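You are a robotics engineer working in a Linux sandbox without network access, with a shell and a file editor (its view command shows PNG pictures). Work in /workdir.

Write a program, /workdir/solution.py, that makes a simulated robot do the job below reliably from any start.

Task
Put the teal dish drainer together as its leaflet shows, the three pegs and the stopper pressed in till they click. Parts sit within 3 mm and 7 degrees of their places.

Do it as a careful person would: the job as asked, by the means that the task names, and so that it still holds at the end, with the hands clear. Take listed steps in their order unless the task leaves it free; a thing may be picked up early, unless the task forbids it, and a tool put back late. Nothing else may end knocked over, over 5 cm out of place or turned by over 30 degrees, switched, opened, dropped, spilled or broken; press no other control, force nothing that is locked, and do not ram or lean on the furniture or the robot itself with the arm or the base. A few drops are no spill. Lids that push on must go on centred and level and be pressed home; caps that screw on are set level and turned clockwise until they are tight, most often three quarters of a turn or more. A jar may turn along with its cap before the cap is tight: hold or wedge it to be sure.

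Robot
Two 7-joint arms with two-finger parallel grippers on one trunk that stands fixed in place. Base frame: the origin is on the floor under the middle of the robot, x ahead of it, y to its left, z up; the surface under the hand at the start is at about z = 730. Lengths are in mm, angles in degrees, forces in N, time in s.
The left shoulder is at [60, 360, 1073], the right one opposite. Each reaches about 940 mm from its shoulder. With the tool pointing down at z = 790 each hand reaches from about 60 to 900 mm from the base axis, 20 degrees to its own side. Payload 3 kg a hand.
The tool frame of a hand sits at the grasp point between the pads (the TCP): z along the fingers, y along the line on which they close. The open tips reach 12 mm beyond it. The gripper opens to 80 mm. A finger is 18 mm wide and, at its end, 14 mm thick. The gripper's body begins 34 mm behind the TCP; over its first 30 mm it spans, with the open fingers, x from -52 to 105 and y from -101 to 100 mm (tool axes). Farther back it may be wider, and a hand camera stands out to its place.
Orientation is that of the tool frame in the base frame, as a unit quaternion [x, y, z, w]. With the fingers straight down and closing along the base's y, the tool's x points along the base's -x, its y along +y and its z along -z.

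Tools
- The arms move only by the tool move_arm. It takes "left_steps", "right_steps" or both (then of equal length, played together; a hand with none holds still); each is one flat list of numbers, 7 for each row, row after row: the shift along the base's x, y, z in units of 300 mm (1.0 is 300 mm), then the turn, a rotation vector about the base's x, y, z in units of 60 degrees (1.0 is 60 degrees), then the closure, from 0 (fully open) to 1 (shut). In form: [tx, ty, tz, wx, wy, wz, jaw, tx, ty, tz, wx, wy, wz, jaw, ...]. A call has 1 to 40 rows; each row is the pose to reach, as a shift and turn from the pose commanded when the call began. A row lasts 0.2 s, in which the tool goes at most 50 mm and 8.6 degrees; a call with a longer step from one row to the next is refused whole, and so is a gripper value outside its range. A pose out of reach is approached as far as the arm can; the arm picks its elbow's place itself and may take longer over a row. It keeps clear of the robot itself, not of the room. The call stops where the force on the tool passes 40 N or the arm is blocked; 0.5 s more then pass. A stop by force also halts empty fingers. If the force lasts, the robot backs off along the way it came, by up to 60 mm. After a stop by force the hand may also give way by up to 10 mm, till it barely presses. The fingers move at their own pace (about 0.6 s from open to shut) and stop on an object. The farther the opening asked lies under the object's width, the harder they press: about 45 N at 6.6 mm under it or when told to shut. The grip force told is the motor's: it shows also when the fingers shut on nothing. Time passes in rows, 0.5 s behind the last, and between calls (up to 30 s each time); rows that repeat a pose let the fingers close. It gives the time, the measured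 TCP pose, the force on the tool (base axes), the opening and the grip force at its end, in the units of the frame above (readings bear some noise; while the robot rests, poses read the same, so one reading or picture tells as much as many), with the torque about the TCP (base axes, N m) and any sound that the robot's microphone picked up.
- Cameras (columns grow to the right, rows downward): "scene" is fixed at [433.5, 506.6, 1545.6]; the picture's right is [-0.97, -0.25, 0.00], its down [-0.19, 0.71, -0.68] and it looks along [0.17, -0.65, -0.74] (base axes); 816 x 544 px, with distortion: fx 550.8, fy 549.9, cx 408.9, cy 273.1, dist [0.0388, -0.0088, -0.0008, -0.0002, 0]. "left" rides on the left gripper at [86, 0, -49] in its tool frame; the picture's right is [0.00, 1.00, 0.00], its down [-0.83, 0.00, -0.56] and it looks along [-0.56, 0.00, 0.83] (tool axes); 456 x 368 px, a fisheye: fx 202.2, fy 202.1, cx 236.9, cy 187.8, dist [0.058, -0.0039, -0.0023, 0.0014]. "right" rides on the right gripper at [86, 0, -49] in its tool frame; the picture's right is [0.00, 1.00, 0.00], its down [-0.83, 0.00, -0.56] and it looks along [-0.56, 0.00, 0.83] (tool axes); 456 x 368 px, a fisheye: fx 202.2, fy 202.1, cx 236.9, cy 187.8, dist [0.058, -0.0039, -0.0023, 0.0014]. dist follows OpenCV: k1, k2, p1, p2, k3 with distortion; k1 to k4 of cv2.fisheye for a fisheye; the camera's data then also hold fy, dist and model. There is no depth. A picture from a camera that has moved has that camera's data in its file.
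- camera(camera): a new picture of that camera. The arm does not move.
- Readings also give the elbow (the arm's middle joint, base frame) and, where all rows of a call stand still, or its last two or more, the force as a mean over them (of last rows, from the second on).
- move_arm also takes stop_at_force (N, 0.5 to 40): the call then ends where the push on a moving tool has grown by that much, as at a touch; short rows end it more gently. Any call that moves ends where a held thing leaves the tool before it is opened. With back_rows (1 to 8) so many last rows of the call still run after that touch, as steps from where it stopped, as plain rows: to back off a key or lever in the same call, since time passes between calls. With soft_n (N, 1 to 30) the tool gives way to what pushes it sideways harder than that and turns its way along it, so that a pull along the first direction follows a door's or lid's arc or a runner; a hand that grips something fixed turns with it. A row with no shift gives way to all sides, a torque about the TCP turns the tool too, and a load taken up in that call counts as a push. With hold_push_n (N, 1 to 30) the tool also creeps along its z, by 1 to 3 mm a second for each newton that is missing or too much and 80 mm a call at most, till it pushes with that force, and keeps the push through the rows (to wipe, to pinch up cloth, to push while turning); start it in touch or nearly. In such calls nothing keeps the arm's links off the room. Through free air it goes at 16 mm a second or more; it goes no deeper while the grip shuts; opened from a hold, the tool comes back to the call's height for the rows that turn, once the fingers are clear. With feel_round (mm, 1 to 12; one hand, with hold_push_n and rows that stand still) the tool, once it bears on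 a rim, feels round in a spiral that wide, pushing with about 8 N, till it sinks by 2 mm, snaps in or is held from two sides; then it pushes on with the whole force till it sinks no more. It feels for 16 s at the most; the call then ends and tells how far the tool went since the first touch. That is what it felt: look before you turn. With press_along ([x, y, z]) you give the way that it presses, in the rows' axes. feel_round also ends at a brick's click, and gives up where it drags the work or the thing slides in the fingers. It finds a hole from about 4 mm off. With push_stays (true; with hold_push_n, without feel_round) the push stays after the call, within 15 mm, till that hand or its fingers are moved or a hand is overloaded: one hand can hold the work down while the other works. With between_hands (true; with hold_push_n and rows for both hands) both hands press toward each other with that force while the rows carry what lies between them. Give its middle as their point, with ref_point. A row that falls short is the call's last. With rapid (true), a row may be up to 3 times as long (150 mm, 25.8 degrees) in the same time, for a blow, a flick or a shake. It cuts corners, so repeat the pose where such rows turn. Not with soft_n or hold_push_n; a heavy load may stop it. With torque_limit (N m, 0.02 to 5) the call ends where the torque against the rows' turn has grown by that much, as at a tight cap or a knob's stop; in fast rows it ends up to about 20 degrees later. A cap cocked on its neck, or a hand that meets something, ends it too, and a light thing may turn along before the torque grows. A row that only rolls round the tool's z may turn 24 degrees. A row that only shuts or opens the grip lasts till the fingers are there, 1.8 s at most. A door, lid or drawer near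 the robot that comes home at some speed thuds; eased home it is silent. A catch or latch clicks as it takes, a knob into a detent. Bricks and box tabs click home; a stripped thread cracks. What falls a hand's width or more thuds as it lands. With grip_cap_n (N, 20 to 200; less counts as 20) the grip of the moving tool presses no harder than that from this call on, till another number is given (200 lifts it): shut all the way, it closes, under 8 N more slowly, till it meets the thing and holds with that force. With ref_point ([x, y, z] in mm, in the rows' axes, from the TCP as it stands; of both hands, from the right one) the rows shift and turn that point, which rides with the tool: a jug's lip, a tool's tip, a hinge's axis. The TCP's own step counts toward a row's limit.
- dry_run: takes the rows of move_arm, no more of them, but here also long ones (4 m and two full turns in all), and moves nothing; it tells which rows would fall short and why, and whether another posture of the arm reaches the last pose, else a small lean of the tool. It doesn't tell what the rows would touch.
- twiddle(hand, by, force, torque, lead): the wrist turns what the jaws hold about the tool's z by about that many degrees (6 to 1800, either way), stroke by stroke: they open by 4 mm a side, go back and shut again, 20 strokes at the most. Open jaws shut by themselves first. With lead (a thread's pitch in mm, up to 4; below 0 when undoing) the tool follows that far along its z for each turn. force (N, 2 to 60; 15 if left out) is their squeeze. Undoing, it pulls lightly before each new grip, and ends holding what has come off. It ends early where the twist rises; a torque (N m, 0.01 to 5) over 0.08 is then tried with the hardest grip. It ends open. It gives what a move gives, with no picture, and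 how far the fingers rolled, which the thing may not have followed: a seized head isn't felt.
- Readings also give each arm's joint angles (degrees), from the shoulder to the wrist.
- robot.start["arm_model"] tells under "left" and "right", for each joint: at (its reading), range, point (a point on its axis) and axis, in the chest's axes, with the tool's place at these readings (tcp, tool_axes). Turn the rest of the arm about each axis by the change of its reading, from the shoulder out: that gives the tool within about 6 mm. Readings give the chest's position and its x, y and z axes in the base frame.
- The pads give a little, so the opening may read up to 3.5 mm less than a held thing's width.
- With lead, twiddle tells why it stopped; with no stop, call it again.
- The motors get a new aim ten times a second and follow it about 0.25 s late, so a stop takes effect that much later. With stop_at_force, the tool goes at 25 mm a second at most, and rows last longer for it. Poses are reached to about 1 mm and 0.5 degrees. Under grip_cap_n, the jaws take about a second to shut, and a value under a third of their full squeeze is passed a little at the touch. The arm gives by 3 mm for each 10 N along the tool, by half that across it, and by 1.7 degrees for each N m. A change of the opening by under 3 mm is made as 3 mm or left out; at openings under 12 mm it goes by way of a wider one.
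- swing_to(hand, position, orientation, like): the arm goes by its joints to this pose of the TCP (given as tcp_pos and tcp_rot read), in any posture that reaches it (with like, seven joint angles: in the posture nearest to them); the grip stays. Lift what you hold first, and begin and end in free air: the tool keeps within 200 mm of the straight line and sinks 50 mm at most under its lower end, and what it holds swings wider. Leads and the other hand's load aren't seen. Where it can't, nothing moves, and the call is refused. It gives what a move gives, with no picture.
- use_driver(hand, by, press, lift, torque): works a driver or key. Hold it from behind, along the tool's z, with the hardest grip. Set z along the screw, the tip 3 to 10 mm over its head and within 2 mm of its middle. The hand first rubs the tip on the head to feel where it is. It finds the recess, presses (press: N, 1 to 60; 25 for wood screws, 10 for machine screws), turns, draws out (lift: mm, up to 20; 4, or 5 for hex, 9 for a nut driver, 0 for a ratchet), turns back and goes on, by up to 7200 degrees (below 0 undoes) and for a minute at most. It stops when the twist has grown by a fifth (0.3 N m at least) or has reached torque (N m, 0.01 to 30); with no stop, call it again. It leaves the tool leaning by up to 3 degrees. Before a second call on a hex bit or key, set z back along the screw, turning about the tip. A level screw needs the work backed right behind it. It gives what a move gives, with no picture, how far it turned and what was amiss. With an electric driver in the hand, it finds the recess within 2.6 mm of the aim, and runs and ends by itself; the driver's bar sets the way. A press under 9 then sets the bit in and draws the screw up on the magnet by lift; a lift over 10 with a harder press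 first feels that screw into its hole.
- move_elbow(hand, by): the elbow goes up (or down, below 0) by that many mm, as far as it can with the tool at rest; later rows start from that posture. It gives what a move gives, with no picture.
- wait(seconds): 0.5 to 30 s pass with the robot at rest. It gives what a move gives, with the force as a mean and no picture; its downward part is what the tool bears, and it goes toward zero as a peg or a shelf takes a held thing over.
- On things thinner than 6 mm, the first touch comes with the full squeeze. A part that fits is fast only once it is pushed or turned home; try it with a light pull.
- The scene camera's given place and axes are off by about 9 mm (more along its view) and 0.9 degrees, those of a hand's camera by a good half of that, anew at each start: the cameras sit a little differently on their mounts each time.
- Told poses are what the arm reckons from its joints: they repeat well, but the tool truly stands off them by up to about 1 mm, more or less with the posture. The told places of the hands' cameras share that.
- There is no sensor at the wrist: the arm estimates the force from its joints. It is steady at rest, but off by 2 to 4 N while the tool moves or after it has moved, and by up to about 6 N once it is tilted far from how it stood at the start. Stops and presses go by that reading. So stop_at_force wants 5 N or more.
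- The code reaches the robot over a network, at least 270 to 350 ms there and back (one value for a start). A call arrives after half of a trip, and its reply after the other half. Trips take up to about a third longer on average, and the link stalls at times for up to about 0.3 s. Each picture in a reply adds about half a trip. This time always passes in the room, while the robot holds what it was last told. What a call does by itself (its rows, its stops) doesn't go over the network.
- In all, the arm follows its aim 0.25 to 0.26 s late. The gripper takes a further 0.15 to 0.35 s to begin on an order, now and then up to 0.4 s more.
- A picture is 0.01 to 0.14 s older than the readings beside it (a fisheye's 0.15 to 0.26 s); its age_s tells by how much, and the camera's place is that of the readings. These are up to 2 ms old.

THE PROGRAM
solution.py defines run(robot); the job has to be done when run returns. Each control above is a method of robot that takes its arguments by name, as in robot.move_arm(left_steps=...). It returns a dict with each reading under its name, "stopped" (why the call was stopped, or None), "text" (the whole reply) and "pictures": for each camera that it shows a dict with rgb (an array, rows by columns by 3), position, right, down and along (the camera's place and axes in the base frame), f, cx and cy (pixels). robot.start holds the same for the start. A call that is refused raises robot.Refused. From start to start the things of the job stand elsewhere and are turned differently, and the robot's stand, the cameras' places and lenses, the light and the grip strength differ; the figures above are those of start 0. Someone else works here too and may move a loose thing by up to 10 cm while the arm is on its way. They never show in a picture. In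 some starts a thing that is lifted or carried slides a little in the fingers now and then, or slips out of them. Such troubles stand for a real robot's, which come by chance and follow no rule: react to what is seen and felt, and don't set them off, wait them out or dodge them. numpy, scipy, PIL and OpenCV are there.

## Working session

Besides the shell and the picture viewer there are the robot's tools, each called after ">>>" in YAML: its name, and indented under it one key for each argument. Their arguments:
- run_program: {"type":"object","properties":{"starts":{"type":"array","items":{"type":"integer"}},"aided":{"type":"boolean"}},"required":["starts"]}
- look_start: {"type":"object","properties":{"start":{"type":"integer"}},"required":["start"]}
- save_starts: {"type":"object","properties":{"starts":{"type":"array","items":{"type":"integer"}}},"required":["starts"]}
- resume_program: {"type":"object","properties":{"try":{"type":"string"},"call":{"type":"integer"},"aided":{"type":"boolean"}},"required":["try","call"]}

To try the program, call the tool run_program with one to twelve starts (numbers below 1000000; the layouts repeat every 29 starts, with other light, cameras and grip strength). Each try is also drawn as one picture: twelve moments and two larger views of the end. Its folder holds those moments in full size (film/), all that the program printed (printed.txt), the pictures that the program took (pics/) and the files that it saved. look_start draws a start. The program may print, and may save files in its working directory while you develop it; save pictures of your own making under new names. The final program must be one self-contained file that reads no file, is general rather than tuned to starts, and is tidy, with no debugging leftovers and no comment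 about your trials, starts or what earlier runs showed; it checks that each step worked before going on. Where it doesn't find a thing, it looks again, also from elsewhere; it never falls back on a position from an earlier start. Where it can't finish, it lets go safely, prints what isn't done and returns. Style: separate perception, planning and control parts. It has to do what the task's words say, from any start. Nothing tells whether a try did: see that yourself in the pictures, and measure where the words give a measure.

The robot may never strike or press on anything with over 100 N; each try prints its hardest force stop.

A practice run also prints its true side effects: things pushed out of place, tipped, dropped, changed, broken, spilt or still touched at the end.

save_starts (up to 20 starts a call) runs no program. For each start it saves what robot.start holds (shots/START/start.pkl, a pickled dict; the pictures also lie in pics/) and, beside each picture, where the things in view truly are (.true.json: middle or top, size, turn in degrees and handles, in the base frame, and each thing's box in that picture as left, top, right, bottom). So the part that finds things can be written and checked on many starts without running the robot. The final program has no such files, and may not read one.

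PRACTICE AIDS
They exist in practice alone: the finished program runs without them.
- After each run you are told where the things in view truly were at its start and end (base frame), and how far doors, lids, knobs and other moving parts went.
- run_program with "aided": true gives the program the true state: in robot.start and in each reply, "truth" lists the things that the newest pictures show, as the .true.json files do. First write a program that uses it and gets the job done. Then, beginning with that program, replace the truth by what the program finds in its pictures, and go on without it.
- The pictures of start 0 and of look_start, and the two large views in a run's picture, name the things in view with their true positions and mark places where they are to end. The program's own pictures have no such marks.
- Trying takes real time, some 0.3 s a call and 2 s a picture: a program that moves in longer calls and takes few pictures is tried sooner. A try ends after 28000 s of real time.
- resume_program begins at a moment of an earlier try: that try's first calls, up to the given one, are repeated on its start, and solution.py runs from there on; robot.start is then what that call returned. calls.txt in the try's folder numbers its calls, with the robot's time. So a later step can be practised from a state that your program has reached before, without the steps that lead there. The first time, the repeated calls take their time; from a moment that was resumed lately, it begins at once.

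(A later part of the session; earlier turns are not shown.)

```bash
cd /workdir && wc -l src/*.py && cat src/g_job.py
```

```text
   306 src/a_head.py
   234 src/b_models.py
   228 src/c_vision.py
   567 src/d_world.py
   568 src/e_plan.py
   135 src/f_rig.py
   481 src/g_job.py
  2519 total
# ======================================================================================================
# Control: the job
# ======================================================================================================

OVERVIEW = ((520, 180, 970), (600, 400, 970), (770, 330, 960), (780, 70, 950))
AROUND_BASE = ((65, 10, 220), (0, 25, 260), (0, -20, 200), (-75, 10, 220), (-150, 0, 220))    # yaw, lean, distance
AROUND_SPOT = ((30, 10, 200), (-45, -15, 200), (-120, 0, 200))
SWING_HEIGHT = 940.0
HOVER = 12.0
PATIENCE = 7        # how many rounds in a row may pass without headway

# Where a part is tried, one after the other, if it does not go in: along and across the fingers, and its yaw.
PROBES = ((0, 0, 0), (0, 0, 0), (1.1, 0, 0), (-1.1, 0, 0), (0, 0.9, 0), (0, -0.9, 0), (1.5, 1.2, 0), (-1.5, -1.2, 0),
          (-1.5, 1.2, 0), (1.5, -1.2, 0), (2.4, 0, 0), (-2.4, 0, 0), (0, 2, 0), (0, -2, 0))
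SLOT_PROBES = ((0, 0, 0), (0, 0, 0), (0, 0.5, 0), (0, -0.5, 0), (0, 0, 0.8), (0, 0, -0.8), (0, 1, 0), (0, -1, 0),
               (0, 0.5, -1), (0, -0.5, 1), (0, -0.5, -1), (0, 0.5, 1), (0, 1.5, 0), (0, -1.5, 0))


@dataclass
class Load:
    """A part in a hand."""
    side: str
    part: Thing
    grip: np.ndarray                # the tool's pose in the part's frame, as last measured
    width: float = None
    first_grip: np.ndarray = None   # the same as it was taken
    stance: np.ndarray = None       # the part's pose when the fingers closed on it


class Assembly:
    """Builds the drainer."""

    def __init__(self, robot):
        self.rig, self.world, self.load = Rig(robot), World(), None

    # ---- Looking round

    def tour(self, stations):
        """Takes a picture at each of the poses that `stations` gives for a side, with one hand after the other."""
        views = []
        for side in SIDES:
            self.rig.jaws(side, 80)
            for pose in stations(side):
                if np.isfinite(strain(side, pose)):
                    self.rig.move(side, [pose])
                    views.append(self.rig.look(side))
            self.rig.move(side, [rest_pose(side)])
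            self.rig.straighten(side)
        return views

    def survey(self, round_number):
        """Looks at the whole table, from other places in each round, and finds out anew where everything is."""
        for side in SIDES:
            self.rest(side)
        aside = (0, -1, 1)[round_number % 3]
        views = self.tour(lambda side: [tool_pose((x - 30 * abs(aside), y * SIDES[side], z), 25 * aside)
                                        for x, y, z in OVERVIEW])
        guess = Chart(views).guesses(BASE.shape, BASE.cues, (0, 180), 1)[0]
        views += self.tour(lambda side: [lookout(guess[:3, 3], yaw * SIDES[side] + 15 * aside, lean, distance)
                                         for yaw, lean, distance in AROUND_BASE])
        if not self.world.things:
            pose, borne = calibrate(views, guess)
            DEBUG.append(("calibrate", np.round(borne, 2), pose))
            if min(borne, default=0) < BASE.sure:
                self.rig.forget_mounts()
                raise Trouble("the pictures of the base do not agree")
            self.world.stock(pose)
        self.world.update(views)
        for part in self.world.lost():
            spots = self.world.spots(part, self.world.chart_for(part.kind, views))
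            if part.last_seen is not None:
                last_spot = (part.last_seen @ part.kind.middle)[:3, 3]
                if all(np.linalg.norm((spot - last_spot)[:2]) > 60 for spot in spots):
                    spots.append(last_spot)
            self.world.find(part, views + [view for spot in spots for view in self.inspect(spot)])

    def inspect(self, spot):
        """Takes pictures of a spot from close by and from several sides."""
        rig, relief, views = self.rig, Relief(self.world), []
        for side in SIDES:
            for yaw, lean, distance in AROUND_SPOT:
                goal = lookout(spot, yaw * SIDES[side], lean, distance)
                corners = self.way(side, rig.pose(side), goal, 80, relief=relief)
                if self.feasible(side, corners):
                    rig.move(side, corners)
                    views.append(rig.look(side))
            self.rest(side)
        return views

    # ---- Moving about

    def way(self, side, start, goal, opening, load=None, relief=None):
        points = carry(inverse(load.grip), load.part.kind.shape.skin) if load else None
        relief = relief or Relief(self.world, [load.part] if load else ())
        return route(side, start, goal, relief, opening, self.rig.spheres(other(side)), points)

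    def feasible(self, side, corners):
        return bool(corners) and self.rig.reaches(side, self.rig.path(side, corners, 42))

    def travel(self, side, goal):
        """Takes a hand up and across to straight above a pose, clear of everything."""
        load = self.load if self.load and self.load.side == side else None
        corners = self.way(side, self.rig.pose(side), goal, self.rig.width(side), load)
        if corners is None:
            raise Trouble(f"the {side} hand has no free way")
        self.rig.move(side, corners[:-1], 30 if load else 42)

    def rest(self, side):
        """Takes a hand out of the way. An arm that gets stuck in its posture is swung there by its joints."""
        rig, here = self.rig, self.rig.pose(side)
        if gap(here, rest_pose(side)) > 5:
            high = at_height(here, max(here[2, 3], SWING_HEIGHT))
            corners = self.world.things and self.way(side, high, rest_pose(side), rig.width(side))
            stopped = rig.play(side, rig.path(side, corners or [high, rest_pose(side)], 42))
            if stopped or rig.pose(side)[2, 3] < SWING_HEIGHT - 20:
                raise Trouble(f"the {side} arm did not get out of the way: {stopped or 'it fell short'}")
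        rig.straighten(side)

    def approach(self, side, goal, part):
        """Moves slowly to a pose near a part."""
        if gap(self.rig.pose(side), goal) > 1 and self.rig.feel(side, goal):
            raise Trouble(f"the {side} hand met something on its way to the {part.kind.name}")

    def come_over(self, side, part, tool, opening):
        """Brings a hand over a part, looks whether it and its neighbours are still there, and comes to just
        above the pose `tool` in its frame."""
        rig = self.rig
        rig.openings[side] = opening
        self.travel(side, at_height(part.pose @ tool, part.top + 50))
        self.approach(side, at_height(part.pose @ tool, part.top + 50), part)
        view = rig.look(side)
        there = self.world.track(part.root, [view], within=2 if part.stray else 6)
        if moved := self.world.moved(view) if there else part:
            raise Trouble(f"the {moved.kind.name} is not where it was")
        self.approach(side, at_height(part.pose @ tool, part.top + 22), part)

    # ---- Taking

    def holds(self, load):
        return abs(self.rig.width(load.side) - load.width + 0.8) < 1.9

    def grasp(self, side, part, pose, width):
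        """Shuts the fingers on a part that is at a pose, and gives it as a load. They centre it between them."""
        rig, opening = self.rig, self.rig.openings[side]
        grip = inverse(pose) @ rig.pose(side)
        rig.jaws(side, 0)
        load = Load(side, part, grip, width, grip, pose)
        if not self.holds(load):
            rig.jaws(side, opening)
            raise Trouble(f"the fingers did not close on the {part.kind.name}")
        return load

    def take(self, side, part, grip, opening, width, swing=np.eye(4), lands=False):
        """Picks a part up; see `Pinch` for the arguments."""
        rig = self.rig
        self.come_over(side, part, swing @ grip, opening)
        pose = part.pose @ swing
        self.approach(side, raised(pose @ grip, 4 * lands), part)
        if lands:
            rig.feel(side, raised(pose @ grip, -4), 1.2, 5)
        across = (inverse(pose @ grip) @ rig.pose(side))[1, 3] * rig.pose(side)[:3, 1]
        self.load = self.grasp(side, part, frame(across) @ pose, width)
        part.lose()
        rig.move(side, [raised(rig.pose(side), 26)], 7)

    def pinch(self, way):
        self.take(way.side, way.part, way.grip, way.opening, way.width, way.swing, way.lands)

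    def rescue(self, plan):
        """Picks a fallen part up and passes it to the other hand, which takes it by its top."""
        rig, transfer = self.rig, plan.transfer
        giver, taker, part = plan.pinch.side, transfer.side, transfer.part
        self.pinch(plan.pinch)
        self.travel(giver, plan.meeting @ plan.pinch.grip)
        rig.move(giver, [plan.meeting @ plan.pinch.grip])
        rig.openings[taker] = transfer.opening
        near = transfer.grip @ shift(z=-APPROACH)
        rig.move(taker, plan.coming + [plan.meeting @ near], 30)
        pose = pinched([rig.look(side) for side in SIDES], part.kind, rig.pose(giver), self.load.grip)
        if pose is not None:
            self.load.grip = inverse(pose) @ rig.pose(giver)
        if pose is None or not self.holds(self.load):
            raise Trouble(f"the {part.kind.name} does not lie in the {giver} hand as it should")
        rig.move(taker, [pose @ near], 15)
        self.approach(taker, pose @ transfer.grip, part)
        self.load = self.grasp(taker, part, rig.pose(taker) @ inverse(transfer.grip), part.kind.handling.width)
        self.load.stance = np.eye(4)
        rig.jaws(giver, min(80, plan.pinch.width + 10))
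        rig.move(giver, [rig.pose(giver) @ shift(z=-APPROACH)], 15)
        rig.play(giver, rig.path(giver, [rig.pose(giver) @ shift(z=-APPROACH)], 30))
        self.rest(giver)
        self.rest(taker)

    def drag(self, plan):
        """Slides a part under the fingertips."""
        rig, side, part = self.rig, plan.side, plan.part
        self.come_over(side, part, plan.footing @ plan.touch, plan.opening)
        start = part.pose @ plan.footing
        rig.feel(side, raised(start @ plan.touch, -5), 2, 5)
        rig.press(side, 8)
        if abs((rig.pose(side) - start @ plan.touch)[2, 3]) > (8 if part.stray else 3.5):
            raise Trouble(f"the fingertips did not land on the {part.kind.name}")
        way = slide(start, plan.goal, 7) + [plan.goal] * 2
        stopped = rig.press(side, 8, [footing @ plan.touch for footing in way])
        rig.move(side, [raised(rig.pose(side), 50)], 12)
        lag = turn("z", wrap(yaw_of(start) - yaw_of(plan.goal)) / 2)
        moves = [footing @ inverse(start) for footing in [start, plan.goal @ lag] + slide(start, plan.goal, 20)]
        if stopped or not self.world.track(part, [rig.look(side)], within=14, moves=moves):
            raise Trouble(f"the {part.kind.name} did not follow the fingers")

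    # ---- Setting down

    def post_observer(self):
        """Brings the free hand to where it sees the held part from the side. Tells whether it did."""
        load, side, relief = self.load, other(self.load.side), Relief(self.world)
        holder = self.rig.pose(load.side)
        self.rig.openings[side] = 80
        for goal in viewpoints(side, load.part.kind, holder @ inverse(load.grip), holder, self.world, relief)[:8]:
            corners = self.way(side, self.rig.pose(side), goal, 80, relief=relief)
            if self.feasible(side, corners):
                self.rig.move(side, corners)
                return True
        return False

    def measure(self, host, observed):
        """Measures the held part and what it is to go into, in the same pictures."""
        load, world, rig = self.load, self.world, self.rig
        if not self.holds(load):
            raise Trouble(f"the {load.part.kind.name} slipped out of the fingers")
        tool = rig.pose(load.side)
        views = [rig.look(side) for side in (load.side, other(load.side))[:1 + observed]]
        held = [(load.part.kind.shape, tool @ inverse(load.grip))]
        if not world.track(host.root, views, held):
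            raise Trouble(f"the {host.root.kind.name} is not where it was")
        load.grip = world.register(host, load.part, load.first_grip, tool, views)

    def set_in(self, host, goal, entry, clicks=False):
        """Brings the held part to its place `goal` in a host, and feels it in. A part that is to click stops
        a little short of it."""
        load, rig = self.load, self.rig
        side, kind = load.side, load.part.kind
        descent = [(entry + 7, 4, 7), (entry + 2.5, 3, 7), (max(entry - 9, -2), 1.6, 6)]    # height, stride, force
        if entry > 7:
            descent.append((-2, 2 if entry < 25 else 4, 8))

        def tool_at(height, probe=(0, 0, 0)):
            tool = raised(host.pose @ goal @ turn("z", probe[2]), height) @ load.grip
            across = unit(tool[:3, 1] * [1, 1, 0])
            return frame(probe[0] * np.cross(across, UP) + probe[1] * across) @ tool

        def height_left():
            return rig.pose(side)[2, 3] - tool_at(0)[2, 3]

        self.travel(side, tool_at(entry + HOVER))
        if rig.feel(side, tool_at(entry + HOVER)):
            rig.move(side, [raised(rig.pose(side), HOVER)], 7)
        observed, rig.clicked, barred = self.post_observer(), False, 0
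        for probe in SLOT_PROBES if kind is PARTITION else PROBES:
            self.measure(host, observed)
            for height, stride, force in descent:
                if rig.feel(side, tool_at(height, probe), stride, force):
                    break
            DEBUG.append(("touch", (round(height_left(), 1), (rig.pose(side) - tool_at(0, probe))[:2, 3].round(1)), np.eye(4)))
            if height_left() < max(entry - (0.8 if clicks else 2.5), 3):
                rig.press(side, 10)
                DEBUG.append(("touch", ("p", round(height_left(), 1)), np.eye(4)))
                if rig.clicked or height_left() < 3.3:
                    return
            barred += height_left() > entry + 4
            rig.move(side, [raised(rig.pose(side), max(HOVER, entry + HOVER - height_left()))], 7)
            if barred > 1:
                raise Trouble(f"something is in the way of the {kind.name}")
        raise Trouble(f"the {kind.name} does not go in")

    def let_go(self, host, place):
        load, rig = self.load, self.rig
        rig.press(load.side, 2)
        rig.jaws(load.side, min(80, load.width + load.part.kind.handling.release))
        load.part.host, load.part.place, self.load = host, place, None
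        rig.move(load.side, [at_height(rig.pose(load.side), load.part.top + above) for above in (20, 65)], 12)

    def set_down(self, suits=None):
        """Sets the held part on a free spot of the table; on one that suits, if there is such a test and spot."""
        load, rig = self.load, self.rig
        spots = list(itertools.islice(free_spots(self.world, load.side, load.part, load.grip, load.stance), 40))
        for pose in itertools.chain(filter(suits, spots) if suits else (), spots):
            if self.feasible(load.side, self.way(load.side, rig.pose(load.side), pose @ load.grip, load.width, load)):
                self.travel(load.side, pose @ load.grip)
                if not rig.feel(load.side, raised(pose @ load.grip, 6)):
                    rig.feel(load.side, raised(pose @ load.grip, -3), 1.6, 6)
                return self.let_go(None, pose)
        raise Trouble(f"there is no place to put the {load.part.kind.name} down")

    def put_away(self):
        """Puts what a hand still holds back into its block, or else on the table."""
        load = self.load
        if load and not self.holds(load):
            load.part.last_seen, self.load = self.rig.pose(load.side) @ inverse(load.grip), None
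        if not self.load:
            return
        self.rest(other(load.side))
        self.rest(load.side)
        if load.part.home and tilt_of(load.grip @ DOWN) < 45:
            block, place = load.part.home
            try:
                self.set_in(block, place, block.kind.height - place[2, 3])
                return self.let_go(block, place)
            except Trouble as trouble:
                print(f"The {load.part.kind.name} does not go back: {trouble}.")
                self.rest(other(load.side))
        self.set_down()

    def press_home(self, part):
        """Presses a part that stands in its seat with the shut fingertips, till it clicks."""
        rig = self.rig
        for side, touch in thumbs(self.world, part)[:10]:
            if self.feasible(side, self.way(side, rig.pose(side), part.pose @ touch, 0)):
                break
        else:
            raise Trouble(f"no hand can press the {part.kind.name}")
        self.come_over(side, part, touch, 0)
        rig.feel(side, raised(part.pose @ touch, -3), 1.6, 6)
        height, rig.clicked = (rig.pose(side) - part.pose @ touch)[2, 3], False
        for force in (12, 22, 30, 30) if -2 < height < 5.5 else ():
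            if not rig.clicked:
                rig.press(side, force, soft_n=2)
        DEBUG.append((f"NOTE thumb {height:.1f} {rig.clicked}", "", np.eye(4)))
        rig.move(side, [raised(rig.pose(side), 40)], 8)
        part.clicked = rig.clicked
        if not part.clicked:
            part.lose()
            raise Trouble(f"the {part.kind.name} did not click")

    # ---- The steps

    def choose_transfer(self, parts, host, seat):
        """The best of the transfers that the arm can carry out from where it is."""
        for transfer in itertools.islice(transfers(self.world, parts, host, seat), 25):
            side, part = transfer.side, transfer.part
            taking, setting = part.pose @ transfer.grip, host.pose @ transfer.goal @ transfer.grip
            there = self.way(side, self.rig.pose(side), taking, transfer.opening)
            back = there and self.way(side, taking, setting, part.kind.handling.width, Load(side, part, transfer.grip))
            if back and self.feasible(side, there + back):
                return transfer
        return None

    def can_pinch(self, pinch, then=()):
        taking = pinch.part.pose @ pinch.swing @ pinch.grip
        there = self.way(pinch.side, self.rig.pose(pinch.side), taking, pinch.opening)
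        return bool(there) and self.feasible(pinch.side, there + [there[-2], *then])

    def choose_rescue(self, ways, host, seat):
        """The first of the rescues that both arms can carry out from where they are."""
        relief = Relief(self.world)
        for plan in itertools.islice(rescues(self.world, ways, host, seat), 40):
            transfer, giving, taking = plan.transfer, plan.meeting @ plan.pinch.grip, plan.meeting @ plan.transfer.grip
            plan.coming = route(transfer.side, self.rig.pose(transfer.side), taking @ shift(z=-2 * APPROACH), relief,
                                transfer.opening, arm_spheres(plan.pinch.side, giving))
            setting = host.pose @ transfer.goal @ transfer.grip
            if (plan.coming and self.can_pinch(plan.pinch, [giving, giving @ shift(z=-1.5 * APPROACH)])
                    and self.feasible(transfer.side, plan.coming + [taking])
                    and self.feasible(transfer.side, [raised(setting, 100), setting])):
                return plan
        return None

    def move_into_the_open(self, ways, host, seat):
        """Picks a part up in one of the ways, and sets it down where it can be taken for its seat.
        Tells whether it did."""
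        pinch = next(filter(self.can_pinch, ways[:15]), None)
        if pinch:
            DEBUG.append(("plan", ("RELOCATE", pinch.side, round(pinch.cost, 1)), pinch.grip))
            self.pinch(pinch)
            self.set_down(lambda pose: can_be_brought(self.world, Thing(pinch.part.kind, pose), host, seat))
            self.rest(pinch.side)
        return bool(pinch)

    def bring_nearer(self, parts):
        """Slides one of the parts to where it is easier to take. Tells whether it did."""
        for plan in drags(self.world, parts)[:10]:
            start = plan.part.pose @ plan.footing
            there = self.way(plan.side, self.rig.pose(plan.side), start @ plan.touch, plan.opening)
            if there and self.feasible(plan.side, there + [plan.goal @ plan.touch]):
                DEBUG.append(("plan", ("DRAG", plan.side, round(plan.cost, 1), plan.opening, plan.goal[:2, 3].round()), plan.touch))
                self.drag(plan)
                self.rest(plan.side)
                return True
        return False

    def fetch(self, parts, host, seat):
        """Gets one of the parts into a hand, if need be after moving it. Gives the place in the host to which
        that hand can bring it, or None if no hand gets at any of them."""
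        kind, loose = parts[0].kind, [part for part in parts if part.host is None]
        transfer = self.choose_transfer(parts, host, seat)
        for _ in range(6):
            if transfer and (transfer.cost < AWKWARD or kind is not RAIL) or not loose:
                break
            ways = pinches(self.world, loose[0]) if not transfer and (kind is not RAIL or loose[0].stray) else []
            if plan := self.choose_rescue(ways, host, seat):
                DEBUG.append(("plan", ("RESCUE", plan.pinch.side, round(plan.pinch.cost, 1), plan.pinch.opening), plan.pinch.grip))
                self.rescue(plan)
                return plan.transfer.goal
            if not (self.move_into_the_open(ways, host, seat) or self.bring_nearer(loose)):
                break
            transfer = self.choose_transfer(parts, host, seat)
        if transfer:
            DEBUG.append(("plan", (kind.name, transfer.side, round(transfer.cost, 1)), transfer.grip))
            self.take(transfer.side, transfer.part, transfer.grip, transfer.opening, kind.handling.width)
        return transfer and transfer.goal

    def put_in(self, parts, host, seat):
        """Brings one of the parts into a seat, one that has strayed if possible, and looks whether it stays
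        there. Gives that part."""
        for some in [[part] for part in parts if part.stray] + [[part for part in parts if not part.stray]]:
            if some and (goal := self.fetch(some, host, seat)) is not None:
                break
        else:
            raise Trouble(f"no hand can get at the {parts[0].kind.name}")
        rig = self.rig
        side, part, handling = self.load.side, self.load.part, self.load.part.kind.handling
        self.set_in(host, goal, handling.entry, handling.clicks)
        if handling.clicks and not rig.clicked:
            rig.press(side, 20)
        self.let_go(host, goal)
        views, part.clicked = [rig.look(side)], rig.clicked
        self.rest(other(side))
        self.rest(side)
        if not self.world.track(host.root, views) or not (self.world.confirm(part, views) or part.clicked):
            part.lose()
            raise Trouble(f"the {part.kind.name} does not seem to sit in its place")
        return part

    def build_in(self, kind, host, seat):
        """Does one step."""
        parts = [part for part in self.world.all(kind) if part.seat is None and not part.missing]
        if not parts:
            raise Trouble(f"no {kind.name} is to be seen")
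        part = next((part for part in parts if sits(kind, inverse(host.pose) @ part.pose, seat)), None)
        if part:
            part.host, part.place = host, level_under(inverse(host.pose) @ part.pose, seat[2, 3])
        else:
            part = self.put_in(parts, host, seat)
        if kind.handling.clicks and not part.clicked:
            self.press_home(part)
        part.seat = seat
        for side in SIDES:
            self.rest(side)

    def run(self):
        """Works in rounds: a survey, then the steps that it shows to be open, till they are done or something
        goes wrong. The job is done when a survey shows none."""
        most_built, last_headway = 0, 0
        for round_number in itertools.count():
            try:
                self.put_away()
                self.survey(round_number)
                if not self.world.open_steps():
                    print("The drainer is together.")
                    return
                while steps := self.world.open_steps():
                    self.build_in(*steps[0])
            except (Trouble, self.rig.robot.Refused) as trouble:
                print(f"Looking again, as {trouble}.")
            built = sum(thing.seat is not None for thing in self.world.things)
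            if built > most_built:
                most_built, last_headway = built, round_number
            if round_number - last_headway >= PATIENCE:
                return self.give_up()

    def give_up(self):
        try:
            self.put_away()
            for side in SIDES:
                self.rest(side)
        except (Trouble, self.rig.robot.Refused) as trouble:
            print(f"The hands are not clear, as {trouble}.")
        steps = self.world.open_steps() if self.world.things else STEPS
        print("Not built in:", ", ".join(kind.name for kind, _, _ in steps) or "nothing, but the last check is open")


def run(robot):
    Assembly(robot).run()
```

```bash
cd /workdir && cat src/f_rig.py && grep -n "Handling" -A1 src/b_models.py | head -60; grep -n "def register" -A45 src/d_world.py
```

```text
# ======================================================================================================
# Control: the arms, grippers and cameras
# ======================================================================================================

REST_JOINTS = (-5, -26, -5, 148, 0, 58, -8)
ROWS_PER_CALL = 22


class Trouble(Exception):
    """Something is not as it was expected to be."""


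class Rig:
    """The robot, commanded in poses. Each move starts from the pose that the arm tells, so that what it
    fell short by before is made good."""

    def __init__(self, robot):
        self.robot, self.readings = robot, robot.start
        self.openings = {side: self.width(side) for side in SIDES}
        self.clicked = False
        self.forget_mounts()

    def forget_mounts(self):
        self.mounts = {side: Estimate(np.eye(4), 6, 0.6) for side in SIDES}

    def pose(self, side):
        axes = Rotation.from_quat(self.readings[f"{side}_tcp_rot"]).as_matrix()
        return frame(self.readings[f"{side}_tcp_pos"], axes)

    def width(self, side):
        return self.readings[f"{side}_grip_width"]

    def spheres(self, side):
        return arm_spheres(side, self.pose(side))

    def listen(self, reply):
        """Keeps track of whether a catch has snapped shut, and has not popped open again."""
        heard = str(reply.get("heard"))
        self.clicked = (self.clicked or "snap" in heard) and "pop" not in heard

    def look(self, side):
        reply = self.robot.camera(camera=side)
        self.listen(reply)
        picture = reply["pictures"][side]
        hands = [(hand_shape(round(self.width(hand)), hand == side), self.pose(hand)) for hand in SIDES]
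        return View(picture, self.mounts[side], hands)

    def rows(self, side, poses):
        here, jaw = self.pose(side), np.clip(1 - self.openings[side] / 80, 0, 1)
        rows, turned = [], np.zeros(3)
        for pose in poses:
            short = rotation_between(here, pose)
            turned = min(short, short - 360 * unit(short), key=lambda way: np.linalg.norm(way - turned))
            rows += [*(pose - here)[:3, 3] / 300, *turned / 60, jaw]
        return {f"{side}_steps": [float(value) for value in rows]}

    def play(self, side, poses, **options):
        """Runs through the poses, one a row, as far as the arm keeps up. Tells why it was stopped, if it was."""
        for start in range(0, len(poses), ROWS_PER_CALL):
            catch_up = glide(side, self.pose(side), poses[start])[:-1]
            if len(catch_up) > 3:
                break
            rows = self.rows(side, catch_up + poses[start:start + ROWS_PER_CALL])
            self.readings = self.robot.move_arm(**rows, **options)
            self.listen(self.readings)
            if "left the tool" in str(self.readings["stopped"]):
                raise Trouble(f"a part slipped out of the {side} hand")
            if self.readings["stopped"]:
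                return self.readings["stopped"]
        return None

    def path(self, side, corners, stride):
        """The rows along straight moves from corner to corner, with a pause at each."""
        poses = []
        for start, goal in itertools.pairwise([self.pose(side)] + list(corners)):
            if gap(start, goal) > 0.01 or not poses:
                poses += glide(side, start, goal, stride) + [goal]
        return poses

    def move(self, side, corners, stride=42.0):
        """Moves through free air."""
        stopped = self.play(side, self.path(side, corners, stride))
        for _ in range(2):
            if not stopped and 2 < gap(self.pose(side), corners[-1]) < 25:
                stopped = self.play(side, self.path(side, corners[-1:], stride))
        if stopped or gap(self.pose(side), corners[-1]) > 6:
            raise Trouble(f"the {side} arm did not get through: {stopped or 'it fell short'}")

    def feel(self, side, goal, stride=5.0, force=7.0):
        """Moves slowly toward a pose. Tells whether the tool met something before it."""
        start = self.pose(side)
        above = at_height(goal, start[2, 3])
        if gap(above, start) < 3 and np.linalg.norm(rotation_between(start, above)) < 4:
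            start = above
        return bool(self.play(side, glide(side, start, goal, stride) + [goal], stop_at_force=force))

    def press(self, side, force, poses=None, **options):
        """Pushes straight down with a force, where the tool is or along some poses."""
        return self.play(side, poses or [self.pose(side)] * 8, hold_push_n=force, press_along=[0, 0, -1], **options)

    def jaws(self, side, opening):
        """Opens to a width, or shuts with full force at 0. A stop by force halts the fingers, so they try twice."""
        if opening != self.openings[side]:
            self.openings[side] = opening
            if self.play(side, [self.pose(side)] * 5):
                self.play(side, [self.pose(side)] * 5)

    def swing(self, side, pose):
        """Goes to a pose by the joints, with the elbow on top. Tells whether the robot found a way."""
        try:
            self.readings = self.robot.swing_to(hand=side, position=pose[:3, 3].tolist(), like=list(REST_JOINTS),
                                                orientation=Rotation.from_matrix(pose[:3, :3]).as_quat().tolist())
        except self.robot.Refused:
            return False
        return True

    def straighten(self, side):
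        """Brings the elbow of a resting arm back on top; it wanders as the arm works. A shoulder that has turned
        over may get back only farther out, where the upper arm stands upright."""
        wandered = np.abs(np.subtract(self.readings[f"{side}_joint angles"], REST_JOINTS)).max() > 30
        if wandered and not self.swing(side, rest_pose(side)):
            farther_out = shift(x=170) @ rest_pose(side)
            self.move(side, [farther_out])
            self.swing(side, farther_out)
            self.move(side, [rest_pose(side)])

    def reaches(self, side, poses):
        """Asks the robot whether the arm could go through the poses."""
        picked = [poses[k] for k in np.unique(np.linspace(0, len(poses) - 1, 40).round().astype(int))]
        try:
            return "every row is in reach" in self.robot.dry_run(**self.rows(side, picked))["text"]
        except self.robot.Refused:
            return False


156:class Handling:
157-    """How a part is gripped across its y axis and set in."""
--
176:    handling: Handling = None
177-    pinches: tuple = ()         # where to take it if it has fallen over: x, z, the closing axis and the width
--
192:               Handling(24, (21,), (44, 32), 4, 6.5, clicks=True),
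193-               pinches=((0, 11, "x", 24), (0, 9, "z", 18)))
--
195:            handling=Handling(20, (15, 17.5), (38, 30, 25), 4, 11, offsets=(0, -20, 20, -40, 40, -60, 60)),
196-            pinches=((42, 9, "z", 18), (66, 9, "z", 18), (0, 9, "z", 18), (0, 9, "y", 20)), shortfall=5)
--
198:               handling=Handling(6, (72.5,), (24, 16), 7, 15),
199-               pinches=((40, 4, "x", 6), (0, 49, "z", 68), (40, 27, "y", 6), (0, 27, "y", 6)))
--
201:           handling=Handling(14, (72, 80, 88), (34, 24), 8, 14, clicks=True),
202-           pinches=((0, 42, "x", 14), (0, 24, "x", 14), (0, 60, "x", 14), (0, 77, "x", 14), (0, 8, "x", 14)))
--
204:           Handling(46, (44, 52, 60), (68, 56), 6, 7),
205-           pinches=((0, 14, "x", 46), (0, 45, "x", 46), (0, 30, "z", 60)))
--
207:           Handling(58, (68, 76, 84), (80, 68), 6, 7),
208-           pinches=((0, 30, "x", 58), (0, 14, "x", 58), (0, 65, "x", 58)))
--
210:                 handling=Handling(3, (80, 90), (24, 14), 10, 76),
211-                 pinches=((0, 40, "x", 50), (0, 18, "x", 50), (0, 72, "x", 50), (0, 18, "y", 3)))
548:    def register(self, host, part, grip, tool, views):
549-        """Fits a held part and the host that it is to go into together, as the first view, from the holding
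550-        hand, has them. The other arm's reckoning may differ a little. Gives the tool's pose in the part's frame."""
551-        root, held = host.root, self.held(part, grip, tool, views)
552-        in_hand = held[0].place if held else Estimate(np.eye(4))
553-        blockers = [(part.kind.shape, tool @ in_hand.pose @ inverse(grip))]
554-        for view in views[1:]:
555-            view.slack = Estimate(np.eye(4), 1.0, 0.15)
556-        shape, place = self.whole(root, root.pose), Estimate(root.pose, (2, 2, 0.6), (0.12, 0.12, 1))
557-        fit(held + [Sighting(view, shape, place, self.besides(root) + blockers) for view in views])
558-        root.place = on_table(place.pose)
559-        if host is not root:
560-            inner = Estimate(level_under(host.place, host.seat[2, 3]), (1.5, 1.5, 0), (0, 0, 2))
561-            others = self.bodies([host]) + blockers
562-            fit(held + [Sighting(view, host.kind.shape, inner, others, place.pose) for view in views])
563-            host.place = inner.pose
564-        return grip @ inverse(in_hand.pose)
565-
566-
567-DEBUG = []
```

```bash
cd /workdir && cat dev/calls.py; cat dev/harness.py
```

```text
import sys; from harness import *
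run,a,b=sys.argv[1],int(sys.argv[2]),int(sys.argv[3])
for i,(n,k,o) in enumerate(records('runs/'+run)):
    if a<=i<=b and n!='camera':
        if isinstance(o,str): print(i,n,o); continue
        s=[x for x in k if x.endswith('_steps')]
        if n=='dry_run' or not s: print(i,n,o['text'][:100]); continue
        h=s[0][:-6]; r=np.array(k[s[0]]).reshape(-1,7)
        print(i,h,len(r),'last',r[-1,:3]*300,r[-1,3:6]*60,round(80*(1-r[-1,6])),{x:v for x,v in k.items() if x not in s and x!='press_along'},'->',np.array(o[h+'_tcp_pos']),'F',np.array(o[h+'_wrist_force']),'w',o[h+'_grip_width'],o.get('heard') or '',(o['stopped'] or '')[:60])
"""dev wrapper: records all replies (for offline replay) and prints DEBUG entries to dbg.txt"""
import sys,pickle,traceback,time,glob,resource; sys.path.insert(0,'/workdir/dev')
import numpy as np, cv2, drainer
cv2.setNumThreads(1)
np.set_printoptions(precision=1,suppress=True,linewidth=200)
class Log(list):
    def __init__(s,out): s.out=out; s.n=0; s.t=0
    def append(s,e):
        p=e[2]; r=np.degrees(cv2.Rodrigues(p[:3,:3].copy())[0].ravel())
        if e[0] in('plan','held'): r=np.degrees(cv2.Rodrigues((p@drainer.DOWN)[:3,:3].copy())[0].ravel())
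        s.say(f'{e[0]} {e[1]} '+('' if e[0]=='touch' else f'{p[:3,3]} {r}'))
    def say(s,t): print(f'{s.n:4} {s.t:5.0f}s {t}'.replace('np.float64','').replace('np.int64',''),file=s.out,flush=True)
class Rec:
    def __init__(s,robot,log): s.r=robot; s.start=robot.start; s.Refused=robot.Refused; s.f=open('rec.pkl','wb'); s.log=log; pickle.dump(('start',{},dict(robot.start,pictures=None)),s.f)
    def __getattr__(s,name):
        def call(**kw):
            s.log.n+=1; snapshot(s.log.n)
            try: o=getattr(s.r,name)(**kw)
            except s.Refused as e: pickle.dump((name,kw,str(e)),s.f); s.log.say(f'REFUSED {name} {e}'); raise
            k=dict(o); k['pictures']={c:dict(p,rgb=cv2.imencode('.png',p['rgb'])[1]) for c,p in (o.get('pictures') or {}).items()}
            pickle.dump((name,kw,k),s.f); s.f.flush(); note(s.log,name,kw,o); return o
        return call
def note(log,name,kw,o):
    log.t=o.get('time_s',log.t)
    if o.get('heard'): log.say('heard '+str(o['heard']))
    if o.get('stopped') and 'as much as was asked' not in o['stopped']: log.say('STOP '+o['stopped'][:150])
    if name=='dry_run' and 'every row is in' not in o['text']: log.say('DRY '+o['text'][:200])
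ASM=[]; SN=[]
def snapshot(n):
    if not ASM: return
    A=ASM[0]; W=A.world; T=W.things; l=A.load
    if not SN: SN.extend([open('snap.pkl','wb'),None])
    c=W.clutter.astype(np.uint16); same=SN[1] is not None and (c==SN[1]).all(); SN[1]=c
    pickle.dump(dict(n=n,things=[(t.kind.name,t.place,T.index(t.host) if t.host else None,t.seat) for t in T],clutter=None if same else c,
        mounts={h:m.pose for h,m in A.rig.mounts.items()},load=l and (l.side,T.index(l.part),l.grip)),SN[0]); SN[0].flush()
def droppers(log,plan):
    """plan: {(kind name, nth take of that kind): share of the carry at which the jaws open}"""
    import collections; D=drainer; count=collections.Counter(); take=D.Assembly.take; travel=D.Assembly.travel; armed=[]
    def take2(s,side,part,*a,**k):
        take(s,side,part,*a,**k); count[part.kind.name]+=1; armed[:]=[plan[key] for key in [(part.kind.name,count[part.kind.name])] if key in plan]
    def travel2(s,side,goal):
        if not(armed and s.load and s.load.side==side): return travel(s,side,goal)
        share=armed.pop(); rig=s.rig; c=s.way(side,rig.pose(side),goal,rig.width(side),s.load)
        if share<0: c=[D.raised(rig.pose(side),-share)]*3; share=0
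        rig.move(side,c[:1],30); P=rig.path(side,c[1:-1],30); n=max(1,round(share*len(P)))
        if share>1: rig.move(side,c[1:-1],30); P=rig.path(side,[D.raised(c[-1],(2-share)*(c[-2]-c[-1])[2,3])],8); n=len(P)
        if n>2: rig.play(side,P[:n-2])
        rig.openings[side]=min(80,rig.width(side)+12); rig.play(side,(P[max(0,n-2):n]+[P[n-1]]*4)); rig.jaws(side,0)
        log.say(f'NOTE DROPPED {s.load.part.kind.name} at {rig.pose(side)[:3,3]}'); raise D.Trouble('it was dropped for a test')
    D.Assembly.take=take2; D.Assembly.travel=travel2
def run(robot):
    import os,json
    init=drainer.Assembly.__init__
    def init2(s,r): init(s,r); ASM.append(s)
    drainer.Assembly.__init__=init2
    log=drainer.DEBUG=Log(open('dbg.txt','w'))
    P=eval(open('/workdir/dev/drops.txt').read()).get(int(os.getcwd().split('start')[-1]))
    if P: droppers(log,P); drainer.STEPS=[drainer.STEPS[k] for k in P.get('steps',range(7))]; drainer.ROUNDS=P.get('rounds',7)
    def pr(*a): print(f'{log.n} {log.t:.0f}s',*a); log.say('PRINT '+' '.join(map(str,a)))
    drainer.print=pr
    try: drainer.run(Rec(robot,log))
    except Exception: log.say(traceback.format_exc()); print(traceback.format_exc()[-500:])
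    log.say(f'cpu {time.process_time():.0f} mem {resource.getrusage(0).ru_maxrss//1024}')
class Done(BaseException): pass
def records(run):
    f=open(run+'/rec.pkl','rb')
    while True:
        try: yield pickle.load(f)
        except EOFError: return
class Replay:
    class Refused(Exception): pass
    def __init__(s,run,log,until=1e9): s.L=list(records(run)); s.start=s.L[0][2]; s.log=log; s.until=until
    def __getattr__(s,name):
        def call(**kw):
            s.log.n+=1
            if s.log.n>=len(s.L) or s.log.n>s.until: raise Done()
            n,k,o=s.L[s.log.n]
            if n!=name: print('DIVERGED',s.log.n,n,name); raise Done()
            if isinstance(o,str): raise s.Refused(o)
            o=dict(o,pictures={c:dict(p,rgb=cv2.imdecode(p['rgb'],1)) for c,p in o['pictures'].items()}); note(s.log,name,kw,o); return o
        return call
def replay(run,until=1e9,out=sys.stdout):
    log=drainer.DEBUG=Log(out); A=drainer.Assembly(Replay(run,log,until))
    try: A.run()
    except Done: pass
    return A
```

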